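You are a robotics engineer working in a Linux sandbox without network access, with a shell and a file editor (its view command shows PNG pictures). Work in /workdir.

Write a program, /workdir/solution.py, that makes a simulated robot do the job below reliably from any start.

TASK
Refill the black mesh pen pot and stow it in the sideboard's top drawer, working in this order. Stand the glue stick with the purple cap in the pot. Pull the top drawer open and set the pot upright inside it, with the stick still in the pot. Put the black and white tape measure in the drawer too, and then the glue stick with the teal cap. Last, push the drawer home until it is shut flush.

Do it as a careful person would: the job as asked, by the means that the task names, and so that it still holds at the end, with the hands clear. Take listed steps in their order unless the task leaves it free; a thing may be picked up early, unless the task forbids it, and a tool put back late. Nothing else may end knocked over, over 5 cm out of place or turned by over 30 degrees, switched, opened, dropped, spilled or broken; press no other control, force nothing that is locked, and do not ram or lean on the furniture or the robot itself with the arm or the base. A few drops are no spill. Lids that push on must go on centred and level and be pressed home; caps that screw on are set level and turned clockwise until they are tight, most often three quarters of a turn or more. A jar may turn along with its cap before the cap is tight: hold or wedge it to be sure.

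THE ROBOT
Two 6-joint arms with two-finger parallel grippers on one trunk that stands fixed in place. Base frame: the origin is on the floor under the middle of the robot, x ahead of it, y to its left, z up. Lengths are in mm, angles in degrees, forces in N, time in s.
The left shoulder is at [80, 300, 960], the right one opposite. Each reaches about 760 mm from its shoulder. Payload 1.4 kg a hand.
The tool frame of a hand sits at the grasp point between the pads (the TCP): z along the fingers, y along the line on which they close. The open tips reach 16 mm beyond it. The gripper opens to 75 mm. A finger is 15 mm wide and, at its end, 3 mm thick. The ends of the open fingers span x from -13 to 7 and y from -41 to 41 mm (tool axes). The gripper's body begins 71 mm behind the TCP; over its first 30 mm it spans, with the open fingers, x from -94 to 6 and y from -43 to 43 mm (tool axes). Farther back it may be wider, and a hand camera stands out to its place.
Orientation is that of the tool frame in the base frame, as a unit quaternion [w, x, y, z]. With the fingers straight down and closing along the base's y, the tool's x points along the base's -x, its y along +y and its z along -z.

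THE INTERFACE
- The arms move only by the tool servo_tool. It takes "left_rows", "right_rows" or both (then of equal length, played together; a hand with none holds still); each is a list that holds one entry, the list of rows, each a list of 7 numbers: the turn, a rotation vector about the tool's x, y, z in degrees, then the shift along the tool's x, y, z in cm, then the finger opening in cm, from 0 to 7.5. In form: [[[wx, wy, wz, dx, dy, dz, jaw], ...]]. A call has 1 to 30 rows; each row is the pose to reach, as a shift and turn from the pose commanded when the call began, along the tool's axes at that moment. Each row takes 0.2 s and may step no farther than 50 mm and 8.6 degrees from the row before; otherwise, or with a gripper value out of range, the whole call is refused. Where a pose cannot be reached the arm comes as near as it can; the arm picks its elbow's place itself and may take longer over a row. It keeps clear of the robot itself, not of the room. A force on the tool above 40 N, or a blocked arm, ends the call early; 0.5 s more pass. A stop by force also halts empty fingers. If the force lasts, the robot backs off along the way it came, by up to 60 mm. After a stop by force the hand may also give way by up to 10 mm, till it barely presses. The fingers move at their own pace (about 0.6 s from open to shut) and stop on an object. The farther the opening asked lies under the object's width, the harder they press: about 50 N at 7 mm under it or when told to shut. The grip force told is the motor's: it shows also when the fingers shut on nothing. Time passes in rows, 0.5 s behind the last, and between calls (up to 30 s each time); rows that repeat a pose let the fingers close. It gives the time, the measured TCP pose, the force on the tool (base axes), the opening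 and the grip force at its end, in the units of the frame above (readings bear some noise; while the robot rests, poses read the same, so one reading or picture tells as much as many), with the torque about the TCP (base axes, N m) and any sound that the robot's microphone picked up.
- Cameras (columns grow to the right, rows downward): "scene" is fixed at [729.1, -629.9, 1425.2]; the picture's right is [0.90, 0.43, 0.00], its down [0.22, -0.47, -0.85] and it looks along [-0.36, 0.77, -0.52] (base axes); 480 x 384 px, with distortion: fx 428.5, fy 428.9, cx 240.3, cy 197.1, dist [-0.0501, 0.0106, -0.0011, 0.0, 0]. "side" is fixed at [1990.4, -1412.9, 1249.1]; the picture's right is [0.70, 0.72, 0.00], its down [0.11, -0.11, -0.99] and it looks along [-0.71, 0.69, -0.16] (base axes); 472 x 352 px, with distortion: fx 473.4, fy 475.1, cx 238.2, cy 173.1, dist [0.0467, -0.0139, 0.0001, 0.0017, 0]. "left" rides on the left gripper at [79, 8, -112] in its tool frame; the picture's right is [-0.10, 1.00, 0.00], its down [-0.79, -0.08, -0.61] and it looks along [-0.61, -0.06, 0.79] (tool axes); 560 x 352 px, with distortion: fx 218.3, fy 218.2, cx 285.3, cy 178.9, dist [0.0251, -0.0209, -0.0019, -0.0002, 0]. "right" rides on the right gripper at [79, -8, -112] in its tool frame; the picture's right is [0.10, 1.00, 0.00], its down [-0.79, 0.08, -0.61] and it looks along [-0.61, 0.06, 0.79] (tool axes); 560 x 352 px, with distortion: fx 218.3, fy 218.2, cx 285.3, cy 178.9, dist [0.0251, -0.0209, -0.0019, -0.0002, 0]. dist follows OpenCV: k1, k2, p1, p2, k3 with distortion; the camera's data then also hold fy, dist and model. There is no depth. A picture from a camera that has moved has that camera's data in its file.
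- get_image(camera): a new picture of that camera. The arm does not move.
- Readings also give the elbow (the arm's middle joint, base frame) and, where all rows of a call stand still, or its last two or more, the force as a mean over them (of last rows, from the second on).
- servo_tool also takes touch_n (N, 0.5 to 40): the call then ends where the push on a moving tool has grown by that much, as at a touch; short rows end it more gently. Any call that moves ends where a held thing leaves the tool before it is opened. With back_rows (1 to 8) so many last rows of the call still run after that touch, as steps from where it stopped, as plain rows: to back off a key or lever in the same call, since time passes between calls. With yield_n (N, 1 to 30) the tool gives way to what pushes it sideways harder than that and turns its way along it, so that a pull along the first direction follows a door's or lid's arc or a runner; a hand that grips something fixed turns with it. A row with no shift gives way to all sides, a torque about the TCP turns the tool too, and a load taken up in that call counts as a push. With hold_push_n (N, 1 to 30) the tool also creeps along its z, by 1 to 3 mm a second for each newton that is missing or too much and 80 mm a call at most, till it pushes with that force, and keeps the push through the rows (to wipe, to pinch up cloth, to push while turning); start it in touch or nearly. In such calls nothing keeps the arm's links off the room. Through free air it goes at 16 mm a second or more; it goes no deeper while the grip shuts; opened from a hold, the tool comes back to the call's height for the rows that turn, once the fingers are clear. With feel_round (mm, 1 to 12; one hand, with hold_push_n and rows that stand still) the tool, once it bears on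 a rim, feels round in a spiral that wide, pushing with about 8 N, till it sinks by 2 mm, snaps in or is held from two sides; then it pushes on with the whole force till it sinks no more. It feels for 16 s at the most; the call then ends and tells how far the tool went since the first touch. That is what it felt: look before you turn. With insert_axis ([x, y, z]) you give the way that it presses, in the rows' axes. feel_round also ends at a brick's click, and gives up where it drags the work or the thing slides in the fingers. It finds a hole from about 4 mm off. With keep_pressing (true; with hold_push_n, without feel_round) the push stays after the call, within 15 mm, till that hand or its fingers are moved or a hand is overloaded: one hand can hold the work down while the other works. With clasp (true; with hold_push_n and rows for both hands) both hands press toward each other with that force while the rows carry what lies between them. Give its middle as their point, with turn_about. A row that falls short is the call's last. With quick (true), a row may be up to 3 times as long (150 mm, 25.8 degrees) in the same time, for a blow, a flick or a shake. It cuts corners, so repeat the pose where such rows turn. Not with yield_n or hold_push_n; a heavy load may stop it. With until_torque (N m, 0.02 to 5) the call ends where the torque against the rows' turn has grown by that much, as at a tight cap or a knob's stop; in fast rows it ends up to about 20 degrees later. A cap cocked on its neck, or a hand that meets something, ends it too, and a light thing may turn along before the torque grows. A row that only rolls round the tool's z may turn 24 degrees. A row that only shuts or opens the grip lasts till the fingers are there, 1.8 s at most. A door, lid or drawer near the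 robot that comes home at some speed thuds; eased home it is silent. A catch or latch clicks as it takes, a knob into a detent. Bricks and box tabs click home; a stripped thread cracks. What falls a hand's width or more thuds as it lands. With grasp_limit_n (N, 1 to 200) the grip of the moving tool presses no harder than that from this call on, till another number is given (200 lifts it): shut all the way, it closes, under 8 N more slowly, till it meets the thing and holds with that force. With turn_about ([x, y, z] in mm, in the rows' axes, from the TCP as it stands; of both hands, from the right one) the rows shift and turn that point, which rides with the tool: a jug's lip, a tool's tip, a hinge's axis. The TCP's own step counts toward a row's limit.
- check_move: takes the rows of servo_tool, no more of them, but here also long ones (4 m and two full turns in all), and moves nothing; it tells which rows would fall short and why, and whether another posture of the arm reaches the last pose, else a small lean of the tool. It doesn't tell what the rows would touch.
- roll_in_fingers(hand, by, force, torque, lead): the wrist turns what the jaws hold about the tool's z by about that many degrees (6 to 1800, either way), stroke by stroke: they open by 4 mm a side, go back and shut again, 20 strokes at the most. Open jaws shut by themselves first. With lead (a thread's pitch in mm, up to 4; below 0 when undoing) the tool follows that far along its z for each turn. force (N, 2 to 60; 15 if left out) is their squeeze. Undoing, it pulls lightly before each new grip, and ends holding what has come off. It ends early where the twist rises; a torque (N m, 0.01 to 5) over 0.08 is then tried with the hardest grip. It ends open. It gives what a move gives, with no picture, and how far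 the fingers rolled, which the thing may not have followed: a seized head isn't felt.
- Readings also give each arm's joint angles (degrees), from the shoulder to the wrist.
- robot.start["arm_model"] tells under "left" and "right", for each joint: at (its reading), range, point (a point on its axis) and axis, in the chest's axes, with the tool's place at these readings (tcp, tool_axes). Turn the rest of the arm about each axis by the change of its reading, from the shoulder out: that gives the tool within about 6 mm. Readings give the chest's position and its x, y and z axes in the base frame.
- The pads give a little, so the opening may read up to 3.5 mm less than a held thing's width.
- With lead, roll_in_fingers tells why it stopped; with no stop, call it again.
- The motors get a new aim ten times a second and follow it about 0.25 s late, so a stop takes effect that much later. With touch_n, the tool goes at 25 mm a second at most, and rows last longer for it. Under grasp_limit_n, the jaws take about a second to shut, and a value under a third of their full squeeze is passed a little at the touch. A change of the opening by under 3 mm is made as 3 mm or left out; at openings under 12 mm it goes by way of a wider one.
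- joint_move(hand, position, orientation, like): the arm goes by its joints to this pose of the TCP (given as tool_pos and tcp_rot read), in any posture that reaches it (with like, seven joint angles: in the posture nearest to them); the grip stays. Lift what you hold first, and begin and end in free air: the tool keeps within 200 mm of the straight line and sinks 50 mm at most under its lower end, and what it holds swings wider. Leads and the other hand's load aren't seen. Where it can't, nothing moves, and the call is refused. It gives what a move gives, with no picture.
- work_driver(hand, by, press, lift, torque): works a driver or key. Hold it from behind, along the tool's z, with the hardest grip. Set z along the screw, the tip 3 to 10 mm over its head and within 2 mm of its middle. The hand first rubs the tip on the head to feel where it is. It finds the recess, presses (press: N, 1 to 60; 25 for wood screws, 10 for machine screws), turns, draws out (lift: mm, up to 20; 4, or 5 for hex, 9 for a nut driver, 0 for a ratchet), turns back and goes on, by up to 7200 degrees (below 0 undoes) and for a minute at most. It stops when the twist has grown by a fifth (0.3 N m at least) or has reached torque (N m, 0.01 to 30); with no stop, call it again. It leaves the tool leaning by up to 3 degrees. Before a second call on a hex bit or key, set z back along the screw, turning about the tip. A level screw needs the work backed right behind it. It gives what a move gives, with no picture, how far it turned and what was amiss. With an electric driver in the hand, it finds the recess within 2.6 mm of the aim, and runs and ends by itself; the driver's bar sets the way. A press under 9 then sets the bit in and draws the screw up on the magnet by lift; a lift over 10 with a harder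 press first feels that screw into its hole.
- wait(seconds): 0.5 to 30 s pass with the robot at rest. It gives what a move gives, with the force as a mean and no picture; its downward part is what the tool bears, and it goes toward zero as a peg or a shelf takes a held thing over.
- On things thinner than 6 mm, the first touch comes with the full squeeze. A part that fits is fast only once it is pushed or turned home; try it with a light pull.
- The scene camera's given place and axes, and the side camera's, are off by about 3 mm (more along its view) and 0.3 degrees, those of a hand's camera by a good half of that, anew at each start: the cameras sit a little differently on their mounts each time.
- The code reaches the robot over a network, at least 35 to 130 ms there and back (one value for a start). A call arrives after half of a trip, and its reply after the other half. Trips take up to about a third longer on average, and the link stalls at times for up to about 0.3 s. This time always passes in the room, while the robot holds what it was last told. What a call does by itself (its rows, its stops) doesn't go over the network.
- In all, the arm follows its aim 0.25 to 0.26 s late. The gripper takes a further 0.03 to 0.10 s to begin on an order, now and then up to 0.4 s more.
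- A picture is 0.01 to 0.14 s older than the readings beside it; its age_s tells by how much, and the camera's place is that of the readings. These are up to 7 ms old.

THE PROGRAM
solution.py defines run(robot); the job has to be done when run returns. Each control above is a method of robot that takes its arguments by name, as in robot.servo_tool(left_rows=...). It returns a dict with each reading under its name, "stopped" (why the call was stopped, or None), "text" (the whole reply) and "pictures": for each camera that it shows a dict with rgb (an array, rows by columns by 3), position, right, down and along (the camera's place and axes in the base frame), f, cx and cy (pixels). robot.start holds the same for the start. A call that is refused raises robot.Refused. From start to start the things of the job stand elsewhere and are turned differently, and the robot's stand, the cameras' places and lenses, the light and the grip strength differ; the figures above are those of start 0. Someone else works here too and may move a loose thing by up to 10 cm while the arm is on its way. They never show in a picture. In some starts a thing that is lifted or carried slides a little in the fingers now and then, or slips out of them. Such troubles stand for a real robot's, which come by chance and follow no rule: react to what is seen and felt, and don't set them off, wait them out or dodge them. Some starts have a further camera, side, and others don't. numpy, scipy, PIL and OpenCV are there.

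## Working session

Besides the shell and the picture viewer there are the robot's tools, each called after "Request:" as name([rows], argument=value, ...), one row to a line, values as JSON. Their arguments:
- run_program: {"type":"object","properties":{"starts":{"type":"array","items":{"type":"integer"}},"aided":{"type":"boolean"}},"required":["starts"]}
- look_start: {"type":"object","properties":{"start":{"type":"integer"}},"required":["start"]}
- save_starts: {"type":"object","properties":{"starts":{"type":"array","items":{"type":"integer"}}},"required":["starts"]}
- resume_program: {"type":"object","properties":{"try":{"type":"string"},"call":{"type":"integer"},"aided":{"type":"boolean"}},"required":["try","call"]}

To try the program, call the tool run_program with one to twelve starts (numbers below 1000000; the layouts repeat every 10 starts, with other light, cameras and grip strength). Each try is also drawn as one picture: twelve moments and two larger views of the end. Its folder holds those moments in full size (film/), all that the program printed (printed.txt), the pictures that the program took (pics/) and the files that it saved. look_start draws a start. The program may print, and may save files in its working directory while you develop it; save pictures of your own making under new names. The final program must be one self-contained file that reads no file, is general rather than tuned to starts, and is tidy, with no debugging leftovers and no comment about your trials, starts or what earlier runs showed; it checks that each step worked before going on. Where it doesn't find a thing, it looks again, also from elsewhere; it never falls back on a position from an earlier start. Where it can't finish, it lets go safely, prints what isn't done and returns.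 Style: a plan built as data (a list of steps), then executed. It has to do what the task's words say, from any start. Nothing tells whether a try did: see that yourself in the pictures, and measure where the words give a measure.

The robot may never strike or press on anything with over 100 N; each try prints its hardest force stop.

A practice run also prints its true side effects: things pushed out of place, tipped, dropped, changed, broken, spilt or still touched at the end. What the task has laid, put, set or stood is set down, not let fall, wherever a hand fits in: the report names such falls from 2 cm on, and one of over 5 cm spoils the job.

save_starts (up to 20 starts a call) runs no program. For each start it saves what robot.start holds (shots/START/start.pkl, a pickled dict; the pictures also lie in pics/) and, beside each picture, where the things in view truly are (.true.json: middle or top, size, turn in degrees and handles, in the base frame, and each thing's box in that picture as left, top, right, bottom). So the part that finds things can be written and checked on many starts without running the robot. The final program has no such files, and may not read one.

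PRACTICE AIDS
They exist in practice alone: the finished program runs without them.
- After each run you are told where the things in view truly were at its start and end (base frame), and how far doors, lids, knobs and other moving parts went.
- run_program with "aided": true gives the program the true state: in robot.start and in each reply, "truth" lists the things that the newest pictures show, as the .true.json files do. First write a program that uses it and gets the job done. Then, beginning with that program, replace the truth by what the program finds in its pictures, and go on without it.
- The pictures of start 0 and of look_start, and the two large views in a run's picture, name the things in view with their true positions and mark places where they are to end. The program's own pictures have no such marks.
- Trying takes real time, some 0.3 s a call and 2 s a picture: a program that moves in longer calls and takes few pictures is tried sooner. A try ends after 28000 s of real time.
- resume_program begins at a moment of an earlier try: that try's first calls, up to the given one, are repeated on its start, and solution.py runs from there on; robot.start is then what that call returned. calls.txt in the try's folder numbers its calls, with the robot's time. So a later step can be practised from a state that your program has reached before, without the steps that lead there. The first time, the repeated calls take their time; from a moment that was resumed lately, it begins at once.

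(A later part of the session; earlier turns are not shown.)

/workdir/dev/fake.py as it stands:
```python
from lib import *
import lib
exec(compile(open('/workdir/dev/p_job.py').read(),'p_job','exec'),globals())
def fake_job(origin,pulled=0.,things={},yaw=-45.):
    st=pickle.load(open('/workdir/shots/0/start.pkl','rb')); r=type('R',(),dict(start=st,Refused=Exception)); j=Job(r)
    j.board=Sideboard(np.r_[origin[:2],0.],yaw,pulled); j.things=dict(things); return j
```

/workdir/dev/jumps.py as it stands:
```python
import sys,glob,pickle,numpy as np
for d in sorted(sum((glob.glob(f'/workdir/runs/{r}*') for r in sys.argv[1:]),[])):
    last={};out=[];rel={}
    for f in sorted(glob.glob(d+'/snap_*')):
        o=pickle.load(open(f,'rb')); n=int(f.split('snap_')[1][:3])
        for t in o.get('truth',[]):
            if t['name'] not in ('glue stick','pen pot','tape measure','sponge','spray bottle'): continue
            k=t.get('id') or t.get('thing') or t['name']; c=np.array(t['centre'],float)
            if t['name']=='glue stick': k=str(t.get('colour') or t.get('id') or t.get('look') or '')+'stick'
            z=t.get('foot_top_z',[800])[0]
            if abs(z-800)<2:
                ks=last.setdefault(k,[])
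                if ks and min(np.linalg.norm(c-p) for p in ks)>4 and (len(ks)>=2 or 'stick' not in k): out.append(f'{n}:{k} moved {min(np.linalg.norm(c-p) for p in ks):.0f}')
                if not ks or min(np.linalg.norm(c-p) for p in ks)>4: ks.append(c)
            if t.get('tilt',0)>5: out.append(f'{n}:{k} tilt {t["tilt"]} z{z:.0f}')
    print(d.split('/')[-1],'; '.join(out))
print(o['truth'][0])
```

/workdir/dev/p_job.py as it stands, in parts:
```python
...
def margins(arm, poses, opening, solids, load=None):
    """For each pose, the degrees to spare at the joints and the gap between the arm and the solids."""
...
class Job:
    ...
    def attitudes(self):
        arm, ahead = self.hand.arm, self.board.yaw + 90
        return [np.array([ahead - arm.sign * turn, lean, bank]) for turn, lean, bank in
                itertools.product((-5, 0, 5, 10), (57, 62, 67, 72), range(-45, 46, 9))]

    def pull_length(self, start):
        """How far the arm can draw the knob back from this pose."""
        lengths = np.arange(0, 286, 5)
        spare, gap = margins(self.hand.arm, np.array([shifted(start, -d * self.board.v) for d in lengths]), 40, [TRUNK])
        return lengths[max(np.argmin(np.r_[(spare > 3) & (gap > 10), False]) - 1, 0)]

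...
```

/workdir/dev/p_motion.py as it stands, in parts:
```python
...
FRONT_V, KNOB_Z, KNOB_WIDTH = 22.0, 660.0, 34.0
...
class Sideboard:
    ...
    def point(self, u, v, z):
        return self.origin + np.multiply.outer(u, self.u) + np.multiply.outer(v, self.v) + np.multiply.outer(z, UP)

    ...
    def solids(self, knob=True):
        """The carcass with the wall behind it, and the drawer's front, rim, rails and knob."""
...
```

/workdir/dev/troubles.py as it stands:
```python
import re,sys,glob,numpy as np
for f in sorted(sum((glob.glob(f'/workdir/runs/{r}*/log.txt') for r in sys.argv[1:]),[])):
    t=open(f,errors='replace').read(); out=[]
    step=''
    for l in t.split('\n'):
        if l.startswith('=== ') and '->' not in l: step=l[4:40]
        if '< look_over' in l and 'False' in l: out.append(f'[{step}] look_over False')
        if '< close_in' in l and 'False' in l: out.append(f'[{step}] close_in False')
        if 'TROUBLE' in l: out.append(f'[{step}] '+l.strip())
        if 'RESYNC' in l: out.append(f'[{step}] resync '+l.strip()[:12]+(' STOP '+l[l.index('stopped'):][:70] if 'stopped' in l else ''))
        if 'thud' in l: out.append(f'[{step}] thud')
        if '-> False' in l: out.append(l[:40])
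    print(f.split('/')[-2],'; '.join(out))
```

Request:
run_program(starts=[36,47,100,101,102,103,104,105,106,107,108,109], aided=true)

```text
start 36: the program ran to its end; ended at 309 s after 180 calls; force stops 0; side effects: none; picture: runs/013_start36/film.png
truly, at the start (base frame, mm): glue stick middle [418.0, 499.0, 848.0], turned 66.0 degrees; pen pot middle [469.0, 291.0, 849.0], turned -142.0 degrees; top craft sideboard drawer middle [604.0, 250.0, 630.0], slid to 0.0 (shut 0.0, open 308.0); tape measure middle [210.0, 543.0, 833.0], turned -162.0 degrees; glue stick middle [377.0, 573.0, 848.0], turned -82.0 degrees; sponge middle [375.0, 403.0, 816.0]; spray bottle trigger middle [533.0, 613.0, 1025.0], turned to -0.0 degrees (shut 0.0, open 20.0); spray bottle middle [559.0, 587.0, 935.0], turned -45.0 degrees
truly, at the end (base frame, mm): glue stick middle [637.0, 195.0, 628.0], turned 39.0 degrees; pen pot middle [639.0, 187.0, 624.0], turned 172.0 degrees; top craft sideboard drawer middle [604.0, 250.0, 630.0], slid to -0.0 (shut 0.0, open 308.0); tape measure middle [591.0, 281.0, 609.0], turned 120.0 degrees; glue stick middle [536.0, 262.0, 624.0], turned -143.0 degrees; sponge middle [375.0, 403.0, 816.0]; spray bottle trigger middle [533.0, 613.0, 1025.0], turned to -0.0 degrees (shut 0.0, open 20.0); spray bottle middle [559.0, 587.0, 935.0], turned -45.0 degrees; plywood gift tag middle [643.0, 460.0, 801.0], turned -49.0 degrees
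truly, parts that move: top craft sideboard drawer slides from 0 (shut) to 308 (open) mm: 0 at the start, 0 to 245.2 on the way, -0 at the end; spray bottle trigger turns from 0 (shut) to 20 (open) degrees: -0 at the start, -0 to -0 on the way, -0 at the end; glue gun trigger slides from 0 (shut) to 10 (open) mm: -0 at the start, -0 to -0 on the way, -0 at the end; glue gun switch slides from 0 (shut) to 10 (open) mm: 0 at the start, 0 to 0 on the way, 0 at the end; hot glue stick slides from 0 (shut) to 29 (open) mm: 0 at the start, 0 to 0 on the way, 0 at the end; craft scale tare button slides from 0 (shut) to 2 (open) mm: -0 at the start, -0 to -0 on the way, -0 at the end; middle craft sideboard drawer slides from 0 (shut) to 308 (open) mm: 0 at the start, 0 to 0 on the way, 0 at the end; left craft sideboard door turns from 0 (shut) to 108 (open) degrees: 0 at the start, 0 to 0 on the way, 0 at the end

start 47: the program ran to its end; ended at 309 s after 182 calls; force stops 0; side effects: none; picture: runs/013_start47/film.png
truly, at the start (base frame, mm): glue stick middle [528.0, 493.0, 848.0], turned -143.0 degrees; pen pot middle [602.0, 397.0, 849.0], turned -37.0 degrees; top craft sideboard drawer middle [675.0, 250.0, 630.0], slid to 0.0 (shut 0.0, open 308.0); tape measure middle [274.0, 526.0, 833.0], turned -75.0 degrees; glue stick middle [411.0, 554.0, 848.0], turned 87.0 degrees; sponge middle [445.0, 403.0, 816.0]; spray bottle trigger middle [603.0, 613.0, 1025.0], turned to -0.0 degrees (shut 0.0, open 20.0); spray bottle middle [629.0, 587.0, 935.0], turned -45.0 degrees
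truly, at the end (base frame, mm): glue stick middle [723.0, 181.0, 628.0], turned 135.0 degrees; pen pot middle [717.0, 179.0, 624.0], turned -124.0 degrees; top craft sideboard drawer middle [675.0, 250.0, 630.0], slid to -0.0 (shut 0.0, open 308.0); tape measure middle [661.0, 269.0, 609.0], turned 121.0 degrees; glue stick middle [611.0, 259.0, 624.0], turned 31.0 degrees; sponge middle [445.0, 403.0, 816.0]; spray bottle trigger middle [603.0, 613.0, 1025.0], turned to -0.0 degrees (shut 0.0, open 20.0); spray bottle middle [629.0, 587.0, 935.0], turned -45.0 degrees
truly, parts that move: top craft sideboard drawer slides from 0 (shut) to 308 (open) mm: 0 at the start, 0 to 268.2 on the way, -0 at the end; spray bottle trigger turns from 0 (shut) to 20 (open) degrees: -0 at the start, -0 to -0 on the way, -0 at the end; hot glue stick slides from 0 (shut) to 29 (open) mm: 0 at the start, 0 to 0 on the way, 0 at the end; glue gun switch slides from 0 (shut) to 10 (open) mm: 0 at the start, 0 to 0 on the way, 0 at the end; glue gun trigger slides from 0 (shut) to 10 (open) mm: -0 at the start, -0 to -0 on the way, -0 at the end; middle craft sideboard drawer slides from 0 (shut) to 308 (open) mm: 0 at the start, 0 to 0 on the way, 0 at the end; craft scale tare button slides from 0 (shut) to 2 (open) mm: -0 at the start, -0 to -0 on the way, -0 at the end; left craft sideboard door turns from 0 (shut) to 108 (open) degrees: 0 at the start, 0 to 0 on the way, 0 at the end

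start 100: the program ran to its end; ended at 306 s after 174 calls; force stops 0; side effects: none; picture: runs/013_start100/film.png
truly, at the start (base frame, mm): glue stick middle [565.0, 477.0, 848.0], turned -44.0 degrees; pen pot middle [601.0, 255.0, 849.0], turned 120.0 degrees; top craft sideboard drawer middle [675.0, 180.0, 630.0], slid to 0.0 (shut 0.0, open 308.0); tape measure middle [322.0, 447.0, 833.0], turned -5.0 degrees; glue stick middle [466.0, 487.0, 848.0], turned 131.0 degrees; sponge middle [445.0, 332.0, 816.0]; spray bottle trigger middle [603.0, 542.0, 1025.0], turned to -0.0 degrees (shut 0.0, open 20.0); spray bottle middle [629.0, 516.0, 935.0], turned -45.0 degrees
truly, at the end (base frame, mm): glue stick middle [763.0, 124.0, 628.0], turned -148.0 degrees; pen pot middle [759.0, 114.0, 624.0], turned 56.0 degrees; top craft sideboard drawer middle [675.0, 180.0, 630.0], slid to -0.0 (shut 0.0, open 308.0); tape measure middle [679.0, 194.0, 609.0], turned -35.0 degrees; glue stick middle [607.0, 198.0, 624.0], turned 81.0 degrees; sponge middle [445.0, 332.0, 816.0]; spray bottle trigger middle [603.0, 542.0, 1025.0], turned to -0.0 degrees (shut 0.0, open 20.0); spray bottle middle [629.0, 516.0, 935.0], turned -45.0 degrees
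truly, parts that move: top craft sideboard drawer slides from 0 (shut) to 308 (open) mm: 0 at the start, 0 to 264.3 on the way, -0 at the end; spray bottle trigger turns from 0 (shut) to 20 (open) degrees: -0 at the start, -0 to -0 on the way, -0 at the end; hot glue stick slides from 0 (shut) to 29 (open) mm: 0 at the start, 0 to 0 on the way, 0 at the end; glue gun switch slides from 0 (shut) to 10 (open) mm: 0 at the start, 0 to 0 on the way, 0 at the end; glue gun trigger slides from 0 (shut) to 10 (open) mm: -0 at the start, -0 to -0 on the way, -0 at the end; middle craft sideboard drawer slides from 0 (shut) to 308 (open) mm: 0 at the start, 0 to 0 on the way, 0 at the end; craft scale tare button slides from 0 (shut) to 2 (open) mm: -0 at the start, -0 to -0 on the way, -0 at the end; left craft sideboard door turns from 0 (shut) to 108 (open) degrees: 0 at the start, 0 to 0 on the way, 0 at the end

start 101: the program ran to its end; ended at 301 s after 174 calls; force stops 0; side effects: none; picture: runs/013_start101/film.png
truly, at the start (base frame, mm): glue stick middle [596.0, 360.0, 848.0], turned 125.0 degrees; pen pot middle [489.0, 289.0, 849.0], turned -114.0 degrees; top craft sideboard drawer middle [639.0, 215.0, 630.0], slid to 0.0 (shut 0.0, open 308.0); tape measure middle [313.0, 517.0, 833.0], turned 53.0 degrees; glue stick middle [408.0, 554.0, 848.0], turned -158.0 degrees; sponge middle [410.0, 368.0, 816.0]; spray bottle trigger middle [568.0, 577.0, 1025.0], turned to -0.0 degrees (shut 0.0, open 20.0); spray bottle middle [594.0, 552.0, 935.0], turned -45.0 degrees
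truly, at the end (base frame, mm): glue stick middle [672.0, 160.0, 628.0], turned 40.0 degrees; pen pot middle [666.0, 161.0, 624.0], turned 163.0 degrees; top craft sideboard drawer middle [639.0, 215.0, 630.0], slid to -0.0 (shut 0.0, open 308.0); tape measure middle [633.0, 262.0, 609.0], turned -2.0 degrees; glue stick middle [597.0, 214.0, 624.0], turned 132.0 degrees; sponge middle [410.0, 368.0, 816.0]; spray bottle trigger middle [568.0, 577.0, 1025.0], turned to -0.0 degrees (shut 0.0, open 20.0); spray bottle middle [594.0, 552.0, 935.0], turned -45.0 degrees
truly, parts that move: top craft sideboard drawer slides from 0 (shut) to 308 (open) mm: 0 at the start, 0 to 264.7 on the way, -0 at the end; spray bottle trigger turns from 0 (shut) to 20 (open) degrees: -0 at the start, -0 to -0 on the way, -0 at the end; hot glue stick slides from 0 (shut) to 29 (open) mm: 0 at the start, 0 to 0 on the way, 0 at the end; glue gun switch slides from 0 (shut) to 10 (open) mm: 0 at the start, 0 to 0 on the way, 0 at the end; glue gun trigger slides from 0 (shut) to 10 (open) mm: -0 at the start, -0 to -0 on the way, -0 at the end; middle craft sideboard drawer slides from 0 (shut) to 308 (open) mm: 0 at the start, 0 to 0 on the way, 0 at the end; craft scale tare button slides from 0 (shut) to 2 (open) mm: -0 at the start, -0 to -0 on the way, -0 at the end; left craft sideboard door turns from 0 (shut) to 108 (open) degrees: 0 at the start, 0 to 0 on the way, 0 at the end

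start 102: the program ran to its end; ended at 293 s after 176 calls; force stops 2, the hardest at 51 N; side effects: none; picture: runs/013_start102/film.png
truly, at the start (base frame, mm): glue stick middle [554.0, 366.0, 848.0], turned 100.0 degrees; pen pot middle [485.0, 286.0, 849.0], turned -142.0 degrees; top craft sideboard drawer middle [604.0, 250.0, 630.0], slid to 0.0 (shut 0.0, open 308.0); tape measure middle [362.0, 511.0, 833.0], turned 62.0 degrees; glue stick middle [342.0, 582.0, 848.0], turned -118.0 degrees; sponge middle [375.0, 403.0, 816.0]; spray bottle trigger middle [533.0, 613.0, 1025.0], turned to -0.0 degrees (shut 0.0, open 20.0); spray bottle middle [559.0, 587.0, 935.0], turned -45.0 degrees; tip of the white bud sprig middle [383.0, -719.0, 726.0], turned to -0.0 degrees (shut 0.0, open 30.0)
truly, at the end (base frame, mm): glue stick middle [650.0, 181.0, 628.0], turned 65.0 degrees; pen pot middle [644.0, 179.0, 624.0], turned 169.0 degrees; top craft sideboard drawer middle [604.0, 250.0, 630.0], slid to -0.0 (shut 0.0, open 308.0); tape measure middle [577.0, 281.0, 609.0], turned -12.0 degrees; glue stick middle [573.0, 233.0, 624.0], turned 155.0 degrees; sponge middle [375.0, 403.0, 816.0]; spray bottle trigger middle [533.0, 613.0, 1025.0], turned to -0.0 degrees (shut 0.0, open 20.0); spray bottle middle [559.0, 587.0, 935.0], turned -45.0 degrees; plywood gift tag middle [643.0, 460.0, 801.0], turned -49.0 degrees
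truly, parts that move: top craft sideboard drawer slides from 0 (shut) to 308 (open) mm: 0 at the start, 0 to 249.7 on the way, -0 at the end; spray bottle trigger turns from 0 (shut) to 20 (open) degrees: -0 at the start, -0 to -0 on the way, -0 at the end; tip of the white bud sprig turns from 0 (shut) to 30 (open) degrees: -0 at the start, -0 to -0 on the way, -0 at the end; hot glue stick slides from 0 (shut) to 29 (open) mm: 0 at the start, 0 to 0 on the way, 0 at the end; glue gun switch slides from 0 (shut) to 10 (open) mm: 0 at the start, 0 to 0 on the way, 0 at the end; glue gun trigger slides from 0 (shut) to 10 (open) mm: -0 at the start, -0 to -0 on the way, -0 at the end; middle craft sideboard drawer slides from 0 (shut) to 308 (open) mm: 0 at the start, 0 to 0 on the way, 0 at the end; craft scale tare button slides from 0 (shut) to 2 (open) mm: -0 at the start, -0 to -0 on the way, -0 at the end

start 103: the program ran to its end; ended at 307 s after 185 calls; force stops 0; side effects: none; picture: runs/013_start103/film.png
truly, at the start (base frame, mm): glue stick middle [506.0, 390.0, 848.0], turned -155.0 degrees; pen pot middle [526.0, 212.0, 849.0], turned 141.0 degrees; top craft sideboard drawer middle [675.0, 180.0, 630.0], slid to 0.0 (shut 0.0, open 308.0); tape measure middle [271.0, 517.0, 833.0], turned -173.0 degrees; glue stick middle [492.0, 498.0, 848.0], turned -178.0 degrees; sponge middle [445.0, 332.0, 816.0]; spray bottle trigger middle [603.0, 542.0, 1025.0], turned to -0.0 degrees (shut 0.0, open 20.0); spray bottle middle [629.0, 516.0, 935.0], turned -45.0 degrees
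truly, at the end (base frame, mm): glue stick middle [681.0, 140.0, 628.0], turned 171.0 degrees; pen pot middle [683.0, 136.0, 624.0], turned 129.0 degrees; top craft sideboard drawer middle [675.0, 180.0, 630.0], slid to -0.0 (shut 0.0, open 308.0); tape measure middle [650.0, 231.0, 609.0], turned 118.0 degrees; glue stick middle [620.0, 174.0, 624.0], turned 132.0 degrees; sponge middle [445.0, 332.0, 816.0]; spray bottle trigger middle [603.0, 542.0, 1025.0], turned to -0.0 degrees (shut 0.0, open 20.0); spray bottle middle [629.0, 516.0, 935.0], turned -45.0 degrees
truly, parts that move: top craft sideboard drawer slides from 0 (shut) to 308 (open) mm: 0 at the start, 0 to 265.2 on the way, -0 at the end; spray bottle trigger turns from 0 (shut) to 20 (open) degrees: -0 at the start, -0 to -0 on the way, -0 at the end; hot glue stick slides from 0 (shut) to 29 (open) mm: 0 at the start, 0 to 0 on the way, 0 at the end; glue gun switch slides from 0 (shut) to 10 (open) mm: 0 at the start, 0 to 0 on the way, 0 at the end; glue gun trigger slides from 0 (shut) to 10 (open) mm: -0 at the start, -0 to -0 on the way, -0 at the end; middle craft sideboard drawer slides from 0 (shut) to 308 (open) mm: 0 at the start, 0 to 0 on the way, 0 at the end; left craft sideboard door turns from 0 (shut) to 108 (open) degrees: 0 at the start, 0 to 0 on the way, 0 at the end
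put the tape measure in the drawer: the tape slipped out of the fingers

start 104: the program ran to its end; ended at 303 s after 181 calls; force stops 0; side effects: none; picture: runs/013_start104/film.png
truly, at the start (base frame, mm): glue stick middle [636.0, 395.0, 848.0], turned -59.0 degrees; pen pot middle [531.0, 166.0, 849.0], turned -38.0 degrees; top craft sideboard drawer middle [675.0, 180.0, 630.0], slid to 0.0 (shut 0.0, open 308.0); tape measure middle [373.0, 480.0, 833.0], turned 158.0 degrees; glue stick middle [521.0, 411.0, 848.0], turned 175.0 degrees; sponge middle [445.0, 332.0, 816.0]; spray bottle trigger middle [603.0, 542.0, 1025.0], turned to -0.0 degrees (shut 0.0, open 20.0); spray bottle middle [629.0, 516.0, 935.0], turned -45.0 degrees
truly, at the end (base frame, mm): glue stick middle [690.0, 143.0, 628.0], turned -102.0 degrees; pen pot middle [699.0, 134.0, 624.0], turned -27.0 degrees; top craft sideboard drawer middle [675.0, 180.0, 630.0], slid to -0.0 (shut 0.0, open 308.0); tape measure middle [672.0, 222.0, 609.0], turned 116.0 degrees; glue stick middle [625.0, 192.0, 624.0], turned 112.0 degrees; sponge middle [445.0, 332.0, 816.0]; spray bottle trigger middle [603.0, 542.0, 1025.0], turned to -0.0 degrees (shut 0.0, open 20.0); spray bottle middle [629.0, 516.0, 935.0], turned -45.0 degrees
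truly, parts that move: top craft sideboard drawer slides from 0 (shut) to 308 (open) mm: 0 at the start, 0 to 253.2 on the way, -0 at the end; spray bottle trigger turns from 0 (shut) to 20 (open) degrees: -0 at the start, -0 to -0 on the way, -0 at the end; hot glue stick slides from 0 (shut) to 29 (open) mm: 0 at the start, 0 to 0 on the way, 0 at the end; glue gun switch slides from 0 (shut) to 10 (open) mm: 0 at the start, 0 to 0 on the way, 0 at the end; glue gun trigger slides from 0 (shut) to 10 (open) mm: -0 at the start, -0 to -0 on the way, -0 at the end; middle craft sideboard drawer slides from 0 (shut) to 308 (open) mm: 0 at the start, 0 to 0 on the way, 0 at the end; left craft sideboard door turns from 0 (shut) to 108 (open) degrees: 0 at the start, 0 to 0 on the way, 0 at the end

start 105: the program ran to its end; ended at 323 s after 185 calls; force stops 0; side effects: none; picture: runs/013_start105/film.png
truly, at the start (base frame, mm): glue stick middle [482.0, 421.0, 848.0], turned -102.0 degrees; pen pot middle [527.0, 244.0, 849.0], turned -132.0 degrees; top craft sideboard drawer middle [639.0, 215.0, 630.0], slid to 0.0 (shut 0.0, open 308.0); tape measure middle [396.0, 527.0, 833.0], turned 91.0 degrees; glue stick middle [525.0, 371.0, 848.0], turned 1.0 degrees; sponge middle [410.0, 368.0, 816.0]; spray bottle trigger middle [568.0, 577.0, 1025.0], turned to -0.0 degrees (shut 0.0, open 20.0); spray bottle middle [594.0, 552.0, 935.0], turned -45.0 degrees
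truly, at the end (base frame, mm): glue stick middle [654.0, 157.0, 628.0], turned -87.0 degrees; pen pot middle [657.0, 158.0, 624.0], turned -161.0 degrees; top craft sideboard drawer middle [639.0, 215.0, 630.0], slid to -0.0 (shut 0.0, open 308.0); tape measure middle [630.0, 241.0, 609.0], turned -61.0 degrees; glue stick middle [579.0, 214.0, 624.0], turned -47.0 degrees; sponge middle [410.0, 368.0, 816.0]; spray bottle trigger middle [568.0, 577.0, 1025.0], turned to -0.0 degrees (shut 0.0, open 20.0); spray bottle middle [594.0, 552.0, 935.0], turned -45.0 degrees
truly, parts that move: top craft sideboard drawer slides from 0 (shut) to 308 (open) mm: 0 at the start, 0 to 252.6 on the way, -0 at the end; spray bottle trigger turns from 0 (shut) to 20 (open) degrees: -0 at the start, -0 to -0 on the way, -0 at the end; hot glue stick slides from 0 (shut) to 29 (open) mm: 0 at the start, 0 to 0 on the way, 0 at the end; glue gun switch slides from 0 (shut) to 10 (open) mm: 0 at the start, 0 to 0 on the way, 0 at the end; glue gun trigger slides from 0 (shut) to 10 (open) mm: -0 at the start, -0 to -0 on the way, -0 at the end; middle craft sideboard drawer slides from 0 (shut) to 308 (open) mm: 0 at the start, 0 to 0 on the way, 0 at the end; craft scale tare button slides from 0 (shut) to 2 (open) mm: -0 at the start, -0 to -0 on the way, -0 at the end

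start 106: the program ran to its end; ended at 318 s after 178 calls; force stops 0; side effects: none; picture: runs/013_start106/film.png
truly, at the start (base frame, mm): glue stick middle [418.0, 499.0, 848.0], turned 66.0 degrees; pen pot middle [469.0, 291.0, 849.0], turned -142.0 degrees; top craft sideboard drawer middle [604.0, 250.0, 630.0], slid to 0.0 (shut 0.0, open 308.0); tape measure middle [210.0, 543.0, 833.0], turned -162.0 degrees; glue stick middle [377.0, 573.0, 848.0], turned -82.0 degrees; sponge middle [375.0, 403.0, 816.0]; spray bottle trigger middle [533.0, 613.0, 1025.0], turned to -0.0 degrees (shut 0.0, open 20.0); spray bottle middle [559.0, 587.0, 935.0], turned -45.0 degrees
truly, at the end (base frame, mm): glue stick middle [633.0, 190.0, 628.0], turned 25.0 degrees; pen pot middle [636.0, 182.0, 624.0], turned 165.0 degrees; top craft sideboard drawer middle [604.0, 250.0, 630.0], slid to -0.0 (shut 0.0, open 308.0); tape measure middle [589.0, 271.0, 609.0], turned 119.0 degrees; glue stick middle [537.0, 261.0, 624.0], turned -133.0 degrees; sponge middle [375.0, 403.0, 816.0]; spray bottle trigger middle [533.0, 613.0, 1025.0], turned to -0.0 degrees (shut 0.0, open 20.0); spray bottle middle [559.0, 587.0, 935.0], turned -45.0 degrees; plywood gift tag middle [643.0, 460.0, 801.0], turned -49.0 degrees
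truly, parts that move: top craft sideboard drawer slides from 0 (shut) to 308 (open) mm: 0 at the start, 0 to 246.8 on the way, -0 at the end; spray bottle trigger turns from 0 (shut) to 20 (open) degrees: -0 at the start, -0 to -0 on the way, -0 at the end; hot glue stick slides from 0 (shut) to 29 (open) mm: 0 at the start, 0 to 0 on the way, 0 at the end; glue gun switch slides from 0 (shut) to 10 (open) mm: 0 at the start, 0 to 0 on the way, 0 at the end; glue gun trigger slides from 0 (shut) to 10 (open) mm: -0 at the start, -0 to -0 on the way, -0 at the end; middle craft sideboard drawer slides from 0 (shut) to 308 (open) mm: 0 at the start, 0 to 0 on the way, 0 at the end; craft scale tare button slides from 0 (shut) to 2 (open) mm: -0 at the start, -0 to -0 on the way, -0 at the end; left craft sideboard door turns from 0 (shut) to 108 (open) degrees: 0 at the start, 0 to 0 on the way, 0 at the end

start 107: the program ran to its end; ended at 300 s after 179 calls; force stops 0; side effects: none; picture: runs/013_start107/film.png
truly, at the start (base frame, mm): glue stick middle [528.0, 493.0, 848.0], turned -143.0 degrees; pen pot middle [602.0, 397.0, 849.0], turned -37.0 degrees; top craft sideboard drawer middle [675.0, 250.0, 630.0], slid to 0.0 (shut 0.0, open 308.0); tape measure middle [274.0, 526.0, 833.0], turned -75.0 degrees; glue stick middle [411.0, 554.0, 848.0], turned 87.0 degrees; sponge middle [445.0, 403.0, 816.0]; spray bottle trigger middle [603.0, 613.0, 1025.0], turned to -0.0 degrees (shut 0.0, open 20.0); spray bottle middle [629.0, 587.0, 935.0], turned -45.0 degrees
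truly, at the end (base frame, mm): glue stick middle [719.0, 177.0, 628.0], turned 100.0 degrees; pen pot middle [716.0, 180.0, 624.0], turned -122.0 degrees; top craft sideboard drawer middle [675.0, 250.0, 630.0], slid to -0.0 (shut 0.0, open 308.0); tape measure middle [664.0, 268.0, 609.0], turned 121.0 degrees; glue stick middle [609.0, 260.0, 624.0], turned 31.0 degrees; sponge middle [445.0, 403.0, 816.0]; spray bottle trigger middle [603.0, 613.0, 1025.0], turned to -0.0 degrees (shut 0.0, open 20.0); spray bottle middle [629.0, 587.0, 935.0], turned -45.0 degrees
truly, parts that move: top craft sideboard drawer slides from 0 (shut) to 308 (open) mm: 0 at the start, 0 to 266.3 on the way, -0 at the end; spray bottle trigger turns from 0 (shut) to 20 (open) degrees: -0 at the start, -0 to -0 on the way, -0 at the end; hot glue stick slides from 0 (shut) to 29 (open) mm: 0 at the start, 0 to 0 on the way, 0 at the end; glue gun switch slides from 0 (shut) to 10 (open) mm: 0 at the start, 0 to 0 on the way, 0 at the end; glue gun trigger slides from 0 (shut) to 10 (open) mm: -0 at the start, -0 to -0 on the way, -0 at the end; middle craft sideboard drawer slides from 0 (shut) to 308 (open) mm: 0 at the start, 0 to 0 on the way, 0 at the end; craft scale tare button slides from 0 (shut) to 2 (open) mm: -0 at the start, -0 to -0 on the way, -0 at the end; left craft sideboard door turns from 0 (shut) to 108 (open) degrees: 0 at the start, 0 to 0 on the way, 0 at the end

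start 108: the program ran to its end; ended at 301 s after 181 calls; force stops 0; side effects: none; picture: runs/013_start108/film.png
truly, at the start (base frame, mm): glue stick middle [450.0, 302.0, 848.0], turned 121.0 degrees; pen pot middle [542.0, 224.0, 849.0], turned 46.0 degrees; top craft sideboard drawer middle [639.0, 215.0, 630.0], slid to 0.0 (shut 0.0, open 308.0); tape measure middle [230.0, 545.0, 833.0], turned -92.0 degrees; glue stick middle [363.0, 474.0, 848.0], turned 101.0 degrees; sponge middle [410.0, 368.0, 816.0]; spray bottle trigger middle [568.0, 577.0, 1025.0], turned to -0.0 degrees (shut 0.0, open 20.0); spray bottle middle [594.0, 552.0, 935.0], turned -45.0 degrees
truly, at the end (base frame, mm): glue stick middle [682.0, 146.0, 628.0], turned 63.0 degrees; pen pot middle [676.0, 141.0, 624.0], turned -30.0 degrees; top craft sideboard drawer middle [639.0, 215.0, 630.0], slid to -0.0 (shut 0.0, open 308.0); tape measure middle [625.0, 239.0, 609.0], turned 120.0 degrees; glue stick middle [591.0, 183.0, 624.0], turned 33.0 degrees; sponge middle [410.0, 368.0, 816.0]; spray bottle trigger middle [568.0, 577.0, 1025.0], turned to -0.0 degrees (shut 0.0, open 20.0); spray bottle middle [594.0, 552.0, 935.0], turned -45.0 degrees
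truly, parts that move: top craft sideboard drawer slides from 0 (shut) to 308 (open) mm: 0 at the start, 0 to 259.3 on the way, -0 at the end; spray bottle trigger turns from 0 (shut) to 20 (open) degrees: -0 at the start, -0 to -0 on the way, -0 at the end; hot glue stick slides from 0 (shut) to 29 (open) mm: 0 at the start, 0 to 0 on the way, 0 at the end; glue gun switch slides from 0 (shut) to 10 (open) mm: 0 at the start, 0 to 0 on the way, 0 at the end; glue gun trigger slides from 0 (shut) to 10 (open) mm: -0 at the start, -0 to -0 on the way, -0 at the end; middle craft sideboard drawer slides from 0 (shut) to 308 (open) mm: 0 at the start, 0 to 0 on the way, 0 at the end; craft scale tare button slides from 0 (shut) to 2 (open) mm: -0 at the start, -0 to -0 on the way, -0 at the end; left craft sideboard door turns from 0 (shut) to 108 (open) degrees: 0 at the start, 0 to 0 on the way, 0 at the end

start 109: the program ran to its end; ended at 299 s after 175 calls; force stops 0; side effects: none; picture: runs/013_start109/film.png
truly, at the start (base frame, mm): glue stick middle [440.0, 457.0, 848.0], turned -62.0 degrees; pen pot middle [563.0, 206.0, 849.0], turned 41.0 degrees; top craft sideboard drawer middle [675.0, 180.0, 630.0], slid to 0.0 (shut 0.0, open 308.0); tape measure middle [277.0, 507.0, 833.0], turned 55.0 degrees; glue stick middle [366.0, 469.0, 848.0], turned -103.0 degrees; sponge middle [445.0, 332.0, 816.0]; spray bottle trigger middle [603.0, 542.0, 1025.0], turned to -0.0 degrees (shut 0.0, open 20.0); spray bottle middle [629.0, 516.0, 935.0], turned -45.0 degrees
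truly, at the end (base frame, mm): glue stick middle [705.0, 119.0, 628.0], turned -91.0 degrees; pen pot middle [710.0, 117.0, 624.0], turned 45.0 degrees; top craft sideboard drawer middle [675.0, 180.0, 630.0], slid to -0.0 (shut 0.0, open 308.0); tape measure middle [664.0, 207.0, 609.0], turned -46.0 degrees; glue stick middle [610.0, 199.0, 624.0], turned -169.0 degrees; sponge middle [445.0, 332.0, 816.0]; spray bottle trigger middle [603.0, 542.0, 1025.0], turned to -0.0 degrees (shut 0.0, open 20.0); spray bottle middle [629.0, 516.0, 935.0], turned -45.0 degrees
truly, parts that move: top craft sideboard drawer slides from 0 (shut) to 308 (open) mm: 0 at the start, 0 to 238.2 on the way, -0 at the end; spray bottle trigger turns from 0 (shut) to 20 (open) degrees: -0 at the start, -0 to -0 on the way, -0 at the end; hot glue stick slides from 0 (shut) to 29 (open) mm: 0 at the start, 0 to 0 on the way, 0 at the end; glue gun switch slides from 0 (shut) to 10 (open) mm: 0 at the start, 0 to 0 on the way, 0 at the end; glue gun trigger slides from 0 (shut) to 10 (open) mm: -0 at the start, -0 to -0 on the way, -0 at the end; middle craft sideboard drawer slides from 0 (shut) to 308 (open) mm: 0 at the start, 0 to 0 on the way, 0 at the end; craft scale tare button slides from 0 (shut) to 2 (open) mm: -0 at the start, -0 to -0 on the way, -0 at the end; left craft sideboard door turns from 0 (shut) to 108 (open) degrees: 0 at the start, 0 to 0 on the way, 0 at the end
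```

```bash
cd /workdir/dev && python3 troubles.py 013 | cut -c1-500; python3 jumps.py 013 | cut -c1-300 | head -12; cd ..; grep -a -B14 -A8 "RESYNC" runs/013_start102/log.txt | grep -av "   T " | cut -c1-330; echo; grep -a -B14 -A16 "TROUBLE" runs/013_start103/log.txt | cut -c1-330
```

```text
013_start100 
013_start101 
013_start102 [open_drawer ()] resync r #54 t78 ai STOP stopped in row 2 (right hand): the force on the tool passed its limit ; [open_drawer ()] resync r #62 t84 ai STOP stopped in row 2 (right hand): the force on the tool passed its limit 
013_start103 [stow (tape,(-40,185))] resync l #107 t165  STOP stopped in row 6 (left hand): the held thing left the tool; the comman; [stow (tape,(-40,185))] !! TROUBLE the tape slipped out of the fingers
013_start104 
013_start105 
013_start106 
013_start107 
013_start108 
013_start109 
013_start36 
013_start47 
013_start100 
013_start101 
013_start102 
013_start103 23:tape measure moved 8
013_start104 18:stick tilt 7 z803
013_start105 
013_start106 
013_start107 19:stick tilt 30 z577; 20:stick tilt 30 z577; 21:stick tilt 30 z577; 22:stick tilt 30 z577; 23:stick tilt 30 z577; 24:stick tilt 30 z577; 25:stick tilt 30 z577; 26:stick tilt 30 z577; 27:stick tilt 30 z577; 28:stick tilt 30 z577
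013_start108 
013_start109 18:stick tilt 6 z804
013_start36 
013_start47 
knob [497.3 145.9 669.2] raw S([497.3 145.9 669.2] yaw-45 tilt3 q0.85)
r #49 t73 aim [470.2 119.3 669.2 54.5 57.0 27.0] err [0.4 2.3 5.5] F [-4.2 -1.7 2.6] w62.0  
r #50 t74 aim [469.8 117.0 663.8 54.5 57.0 27.0] err [0.7 1.4 6.1] F [-1.8 -0.9 2.1] w62.0  
snap 12 right
knob [497.8 143.9 668.4] raw S([497.8 143.9 668.4] yaw-44 tilt1 q0.87)
r #52 t76 aim [494.9 141.1 668.4 54.5 57.0 27.0] err [-1.5 -0.9 6.1] F [-12.1 -11.7 6.7] w62.2  
r #53 t77 aim [496.4 142.1 662.4 54.5 57.0 27.0] err [-2.4 -2.0 11.3] F [-22.2 -19.1 14.9] w62.0  
r #54 t78 aim [497.4 143.1 657.1 54.5 57.0 27.0] err [-2.5 -3.1 16.1] F [-16.2 -13.3 8.8] w60.8  stopped in row 2 (right hand): the force on the tool passed its limit at 51 N (the readings are from after the RESYNC
snap 13 right
knob [496.7 143.8 667.6] raw S([496.7 143.8 667.6] yaw-43 tilt3 q0.76)
r #56 t79 aim [493.9 141.0 667.6 54.5 57.0 27.0] err [-0.2 -1.1 5.7] F [-5.5 -7.3 4.3] w62.0  
r #57 t80 aim [493.9 141.0 667.6 56.6 58.4 27.0] err [0.3 -0.5 4.9] F [-13.6 -12.7 7.9] w62.2  
r #58 t81 aim [493.6 141.5 662.8 56.6 58.4 27.0] err [1.0 -0.7 9.2] F [-21.6 -19.1 14.2] w61.6  
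snap 14 right
knob [496.4 144.0 666.4] raw S([496.4 144.0 666.4] yaw-44 tilt4 q0.78)
r #60 t82 aim [493.6 141.2 666.4 54.5 57.0 27.0] err [1.1 -0.2 6.0] F [-14.2 -15.3 9.3] w61.6  
r #61 t83 aim [492.4 141.5 660.4 54.5 57.0 27.0] err [2.2 -0.6 11.5] F [-18.8 -18.1 13.1] w61.6  
r #62 t84 aim [491.4 141.8 654.9 54.5 57.0 27.0] err [3.3 -2.1 16.9] F [-0.8 -1.1 0.1] w62.0  stopped in row 2 (right hand): the force on the tool passed its limit at 40 N (the readings are from after the RESYNC
snap 15 right
knob [496.3 144.5 668.2] raw S([496.3 144.5 668.2] yaw-43 tilt3 q0.67)
r #64 t86 aim [494.7 139.7 671.8 57.7 59.5 26.7] err [0.0 -0.3 -0.5] F [0.3 -1.1 0.1] w35.2  
r #65 t91 aim [298.6 -53.4 671.3 57.5 59.3 26.8] err [15.4 12.6 -1.9] F [5.7 14.1 -2.9] w34.8  

     T glue stick [492.0, 498.0, 848.0] tilt 0 z [800.0, 897.0]
  < spot (tape,.,20) True S([268.8 513.7 802.8] yaw6 tilt0 q0.79) raw S([268.8 513.7 802.8] yaw6 tilt0 q0.79) droop [1.6 -6.0 -0.6]
  l #102 t158 aim [268.8 513.7 848.8 12.7 15.0 0.0] err [0.4 -0.3 2.7] F [1.6 -1.2 0.6] w71.8  
  l #103 t159 aim [268.5 514.1 846.1 12.7 15.0 0.0] err [1.4 0.5 3.9] F [0.6 0.1 0.6] w71.8  
  snap 22 left
     T glue stick [493.0, -48.0, 628.0] tilt 0 z [579.0, 676.0]
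     T pen pot [496.0, -51.0, 624.0] tilt 0 z [575.0, 673.0]
     T tape measure [271.0, 517.0, 833.0] tilt 1 z [800.0, 867.0]
     T glue stick [492.0, 498.0, 848.0] tilt 0 z [800.0, 897.0]
  < spot (tape,.,20) True S([267.5 514.7 802.9] yaw6 tilt0 q0.77) raw S([267.6 514.6 802.9] yaw6 tilt0 q0.77) droop [1.5 -5.9 -0.6]
 < close_in  True 
 l #105 t161 aim [268.5 514.1 846.1 12.7 15.0 0.0] err [0.8 0.9 4.1] F [0.1 -1.1 2.5] w31.9  
 l #106 t163 aim [268.5 514.1 876.1 12.7 15.0 0.0] err [-5.0 -5.4 -9.5] F [-1.0 -0.2 -5.0] w31.9  
 l #107 t165 aim [247.5 492.6 976.1 12.7 15.0 0.0] err [4.9 3.8 -32.3] F [0.2 0.8 -0.4] w0.0  stopped in row 6 (left hand): the held thing left the tool; the commanded pose is now the measured one RESYNC
 !! TROUBLE the tape slipped out of the fingers
=== stow (tape,(-40,185))
> pick (tape,.)
 < plan_grasp (tape,.) (tape,6.3,15,0,46.0) 
 > travel (left,[225.8 510.1 952.9 6.3 15.0 0.0])
  l #108 t167 aim [225.8 510.1 952.9 6.3 15.0 0.0] err [-1.9 1.0 -2.7] F [1.1 -0.4 -2.0] w72.6  
 > look_over (tape)
  snap 23 left
     T glue stick [493.0, -48.0, 628.0] tilt 0 z [579.0, 676.0]
     T pen pot [496.0, -51.0, 624.0] tilt 0 z [575.0, 673.0]
     T tape measure [267.0, 510.0, 833.0] tilt 1 z [800.0, 867.0]
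     T glue stick [492.0, 498.0, 848.0] tilt 0 z [800.0, 897.0]
  < spot (tape,.,140) True S([271.6 505.0 812.2] yaw-177 tilt0 q0.85) raw S([269.3 504.8 811.5] yaw-177 tilt1 q0.85) droop [1.5 -6.6 -0.6]
  < spot (teal stick,.,140) True S([506.0 486.7 816.7] yaw179 tilt0 q0.86) raw S([506.8 485.7 818.7] yaw179 tilt1 q0.86) droop [1.2 -6.4 -0.5]
 < look_over  True 
 < plan_grasp (tape,.) (tape,2.9,15,0,46.0) 
 > close_in ((tape,2.9,15,0,46.0))
```

```bash
cd /workdir/dev && cat > t7.py <<'E'
from fake import *
for o in ((565,70),(529,105),(494,140),(565,140)):
    j=fake_job(np.array(o,float),0); j.hand=hand=j.hands[1]; board=j.board
    poses = np.array([np.r_[board.point(0.0, -4.0, KNOB_Z), attitude] for attitude in j.attitudes()])
    for op in (62,52):
      spare, gap = margins(hand.arm, poses, op, board.solids(knob=False)); L=np.array([j.pull_length(p) for p in poses])
      for cap,w in ((4,4),(8,6)):
        m=np.minimum(L,270)+w*np.minimum(gap,cap)+np.minimum(spare,10)-.2*np.abs(poses[:,5]); k=m.argmax()
        print(o,op,cap,poses[k,3:],L[k],'gap %.1f spare %.1f'%(gap[k],spare[k]))
E
python3 t7.py; cd ..; for r in 013_start107 013_start104; do grep -a -A42 "=== stow (pot" runs/$r/log.txt | grep -av "tape measure\|848.0\] tilt 0 z \[800" | cut -c1-200 | tail -26; done; for r in runs/013*; do echo -n "$r "; grep -a -m1 -A3 "aim.* 57.0 \|aim.* 62.0 .*w62" $r/log.txt >/dev/null; awk '/=== open_drawer \(/{f=1} /=== open_drawer ->/{f=0} f && /^r #/ && /w6[12]/ {l=$0} END{print l}' $r/log.txt | cut -c1-130; done
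```

```text
(565, 70) 62 4 [50. 57.  0.] 285 gap 6.4 spare 39.9
(565, 70) 62 8 [45. 57.  9.] 285 gap 9.2 spare 39.3
(565, 70) 52 4 [50. 57.  0.] 285 gap 6.8 spare 39.9
(565, 70) 52 8 [45. 57.  9.] 285 gap 9.2 spare 39.3
(529, 105) 62 4 [55. 57.  9.] 285 gap 3.7 spare 39.6
(529, 105) 62 8 [45. 57. 27.] 270 gap 9.2 spare 37.4
(529, 105) 52 4 [55. 57.  9.] 285 gap 4.6 spare 39.6
(529, 105) 52 8 [45. 57. 27.] 270 gap 9.2 spare 37.4
(494, 140) 62 4 [55. 57. 27.] 275 gap 4.4 spare 36.4
(494, 140) 62 8 [55. 57. 45.] 285 gap 5.6 spare 29.3
(494, 140) 52 4 [55. 57. 27.] 275 gap 5.2 spare 36.4
(494, 140) 52 8 [55. 57. 45.] 285 gap 6.2 spare 29.3
(565, 140) 62 4 [40. 57.  0.] 285 gap 6.4 spare 27.9
(565, 140) 62 8 [45. 57.  0.] 285 gap 9.2 spare 27.6
(565, 140) 52 4 [40. 57.  0.] 285 gap 6.8 spare 27.9
(565, 140) 52 8 [45. 57.  0.] 285 gap 9.2 spare 27.6
  < spot (tape,.,140) False S([263.0 519.5 800.1] yaw-71 tilt0 q1.00) raw S([390.7 535.0 812.1] yaw-133 tilt0 q0.27) droop [-1.0 2.9 0.6]
  < spot_stick_in_pot (.) True [4.3 5.3 0.0] raw S([604.3 405.5 799.9] yaw0 tilt2 q0.68)
 < look_over  True 
 < plan_grasp (pot,.) (pot,50.4,30,39.0,89.0) 
 > close_in ((pot,50.4,30,39.0,89.0))
  > travel (left,[567.5 423.7 940.7 50.4 30.0 0.0])
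   l #68 t106 aim [567.5 423.7 940.7 50.4 30.0 0.0] err [0.1 -3.0 3.0] F [-6.5 -1.4 -1.9] w30.1  
  l #69 t108 aim [567.5 423.7 928.7 50.4 30.0 0.0] err [-0.3 -1.9 3.3] F [1.1 0.1 3.0] w30.1  
  l #70 t109 aim [567.8 425.6 925.5 50.4 30.0 0.0] err [0.9 -2.0 6.3] F [0.8 -0.4 1.8] w30.1  
  l #71 t110 aim [566.6 425.7 922.4 50.4 30.0 0.0] err [0.2 -2.2 1.9] F [1.3 -0.5 1.4] w30.1  
  snap 17 left
     T glue stick [599.0, 400.0, 852.0] tilt 0 z [804.0, 901.0]
     T pen pot [602.0, 397.0, 849.0] tilt 0 z [800.0, 898.0]
  < spot (pot,.,20) True S([599.4 399.1 802.4] yaw-139 tilt0 q0.64) raw S([600.0 398.2 802.7] yaw-139 tilt1 q0.64) droop [-1.3 2.8 0.7]
  l #73 t112 aim [569.3 423.9 891.4 50.4 30.0 0.0] err [1.3 -0.8 7.4] F [0.0 0.5 1.9] w30.1  
  l #74 t113 aim [568.0 424.7 884.0 50.4 30.0 0.0] err [0.8 -1.3 5.2] F [0.7 -0.5 1.6] w30.1  
  snap 18 left
     T glue stick [599.0, 400.0, 852.0] tilt 0 z [804.0, 901.0]
     T pen pot [602.0, 397.0, 849.0] tilt 0 z [800.0, 898.0]
  < spot (pot,.,20) True S([601.8 399.7 801.8] yaw-144 tilt0 q0.56) raw S([600.7 399.4 801.4] yaw-144 tilt1 q0.56) droop [-1.3 2.8 0.7]
 < close_in  True 
 l #76 t115 aim [568.0 424.7 884.0 50.4 30.0 0.0] err [0.3 -0.7 5.1] F [-1.3 -0.6 1.8] w5.5  
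 l #77 t117 aim [568.0 424.7 914.0 50.4 30.0 0.0] err [-4.5 -2.1 -4.7] F [-6.1 -1.2 -2.2] w5.5  
 l #78 t119 aim [538.9 417.6 1014.0 50.4 30.0 0.0] err [-2.0 -0.9 -15.2] F [0.2 0.6 -2.7] w5.1  
> travel (left,[539.1 19.1 925.1 -34.4 30.0 0.0])
 l #79 t124 aim [539.1 19.1 925.1 -34.4 30.0 0.0] err [-2.5 5.2 -4.1] F [-7.4 3.5 -3.6] w5.1  
  < spot (pot,.,140) True S([531.2 165.8 801.9] yaw134 tilt0 q0.62) raw S([536.0 170.3 800.6] yaw134 tilt2 q0.62) droop [-0.8 2.6 1.1]
  < spot (teal stick,.,140) False S([507.3 407.0 800.8] yaw-142 tilt0 q0.71) raw S([602.3 367.0 800.0] yaw130 tilt0 q0.24) droop [-0.8 2.6 1.1]
  < spot (tape,.,140) False S([367.8 485.1 800.2] yaw159 tilt0 q0.97) raw None droop [-0.8 2.6 1.1]
  < spot_stick_in_pot (.) True [-1.6 -0.3 0.0] raw S([528.2 167.9 801.9] yaw0 tilt2 q0.71)
 < look_over  True 
 < plan_grasp (pot,.) (pot,-15.9,30,39.0,89.0) 
 > close_in ((pot,-15.9,30,39.0,89.0))
  > travel (left,[541.9 203.3 940.9 -15.9 30.0 0.0])
   l #68 t111 aim [541.9 203.3 940.9 -15.9 30.0 0.0] err [-0.0 0.8 5.5] F [1.9 0.4 1.6] w30.4  
  l #69 t112 aim [541.9 203.3 928.9 -15.9 30.0 0.0] err [0.7 0.3 7.1] F [0.3 0.2 2.1] w30.4  
  l #70 t113 aim [541.2 203.0 921.9 -15.9 30.0 0.0] err [0.2 0.6 7.1] F [0.6 1.0 1.3] w30.4  
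  snap 16 left
     T glue stick [526.0, 170.0, 852.0] tilt 0 z [804.0, 901.0]
     T pen pot [531.0, 166.0, 849.0] tilt 0 z [800.0, 898.0]
  < spot (pot,.,20) True S([530.0 161.4 801.9] yaw151 tilt0 q0.50) raw S([534.6 159.1 802.3] yaw151 tilt2 q0.50) droop [-0.8 2.6 1.1]
  l #72 t116 aim [540.7 198.9 890.9 -15.9 30.0 0.0] err [1.3 0.3 8.0] F [0.3 0.7 1.4] w30.4  
  l #73 t116 aim [539.4 198.6 882.9 -15.9 30.0 0.0] err [0.8 0.8 6.6] F [-0.1 0.5 1.7] w30.4  
  snap 17 left
     T glue stick [526.0, 169.0, 853.0] tilt 1 z [804.0, 902.0]
     T pen pot [531.0, 166.0, 849.0] tilt 0 z [800.0, 898.0]
  < spot (pot,.,20) True S([538.9 152.1 798.3] yaw151 tilt0 q0.47) raw S([541.8 151.2 798.8] yaw151 tilt2 q0.47) droop [-0.8 2.6 1.1]
  l #75 t119 aim [549.6 189.6 887.3 -15.9 30.0 0.0] err [-0.3 0.8 3.4] F [-5.1 0.9 -0.6] w30.4  
  l #76 t120 aim [549.9 188.9 883.9 -15.9 30.0 0.0] err [-0.6 1.4 4.7] F [-4.0 2.3 0.9] w30.4  
  snap 18 left
     T glue stick [528.0, 165.0, 854.0] tilt 7 z [803.0, 904.0]
     T pen pot [531.0, 166.0, 849.0] tilt 0 z [800.0, 898.0]
runs/013_start100 r #59 t85 aim [559.0 75.2 667.6 50.0 57.0 0.0] err [1.3 -0.8 3.7] F [-4.8 -3.3 2.1] w62.1  
runs/013_start101 r #54 t79 aim [527.8 110.2 655.0 55.1 57.0 9.0] err [1.3 -0.2 3.3] F [-2.9 -3.2 2.7] w61.9  
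runs/013_start102 r #62 t84 aim [491.4 141.8 654.9 54.5 57.0 27.0] err [3.3 -2.1 16.9] F [-0.8 -1.1 0.1] w62.0  stopped in row 2 (right hand): the f
runs/013_start103 r #52 t74 aim [553.0 80.5 674.6 50.3 57.0 0.0] err [0.9 -2.2 4.6] F [-4.0 -3.1 2.2] w62.1  
runs/013_start104 r #56 t81 aim [555.7 73.8 664.9 49.7 57.0 0.0] err [1.5 -1.8 6.0] F [-2.4 -2.5 2.9] w61.9  
runs/013_start105 r #52 t80 aim [523.7 97.1 645.7 55.1 57.0 9.0] err [3.9 0.3 7.9] F [-2.5 -2.1 3.3] w62.1  
runs/013_start106 r #60 t96 aim [485.9 148.7 660.4 54.8 57.0 27.0] err [2.0 -1.0 5.1] F [-3.2 -3.0 3.1] w61.9  
runs/013_start107 r #56 t78 aim [567.0 135.1 641.7 40.3 57.0 0.0] err [0.8 0.7 6.8] F [-4.3 -4.7 4.3] w62.0  
runs/013_start108 r #59 t80 aim [522.6 105.7 657.9 55.0 57.0 9.0] err [0.3 -0.1 3.5] F [-2.9 -3.4 1.5] w62.1  
runs/013_start109 r #51 t75 aim [558.6 70.7 650.6 44.7 57.0 0.0] err [2.2 -0.7 7.5] F [-1.3 -0.9 3.6] w62.2  
runs/013_start36 r #60 t89 aim [490.3 154.2 665.5 55.5 57.0 18.0] err [1.3 -0.3 4.9] F [-2.9 -4.1 2.2] w62.1  
runs/013_start47 r #57 t80 aim [569.0 136.4 643.3 40.2 57.0 0.0] err [1.2 1.7 5.1] F [-4.7 -4.2 3.2] w61.9  
```

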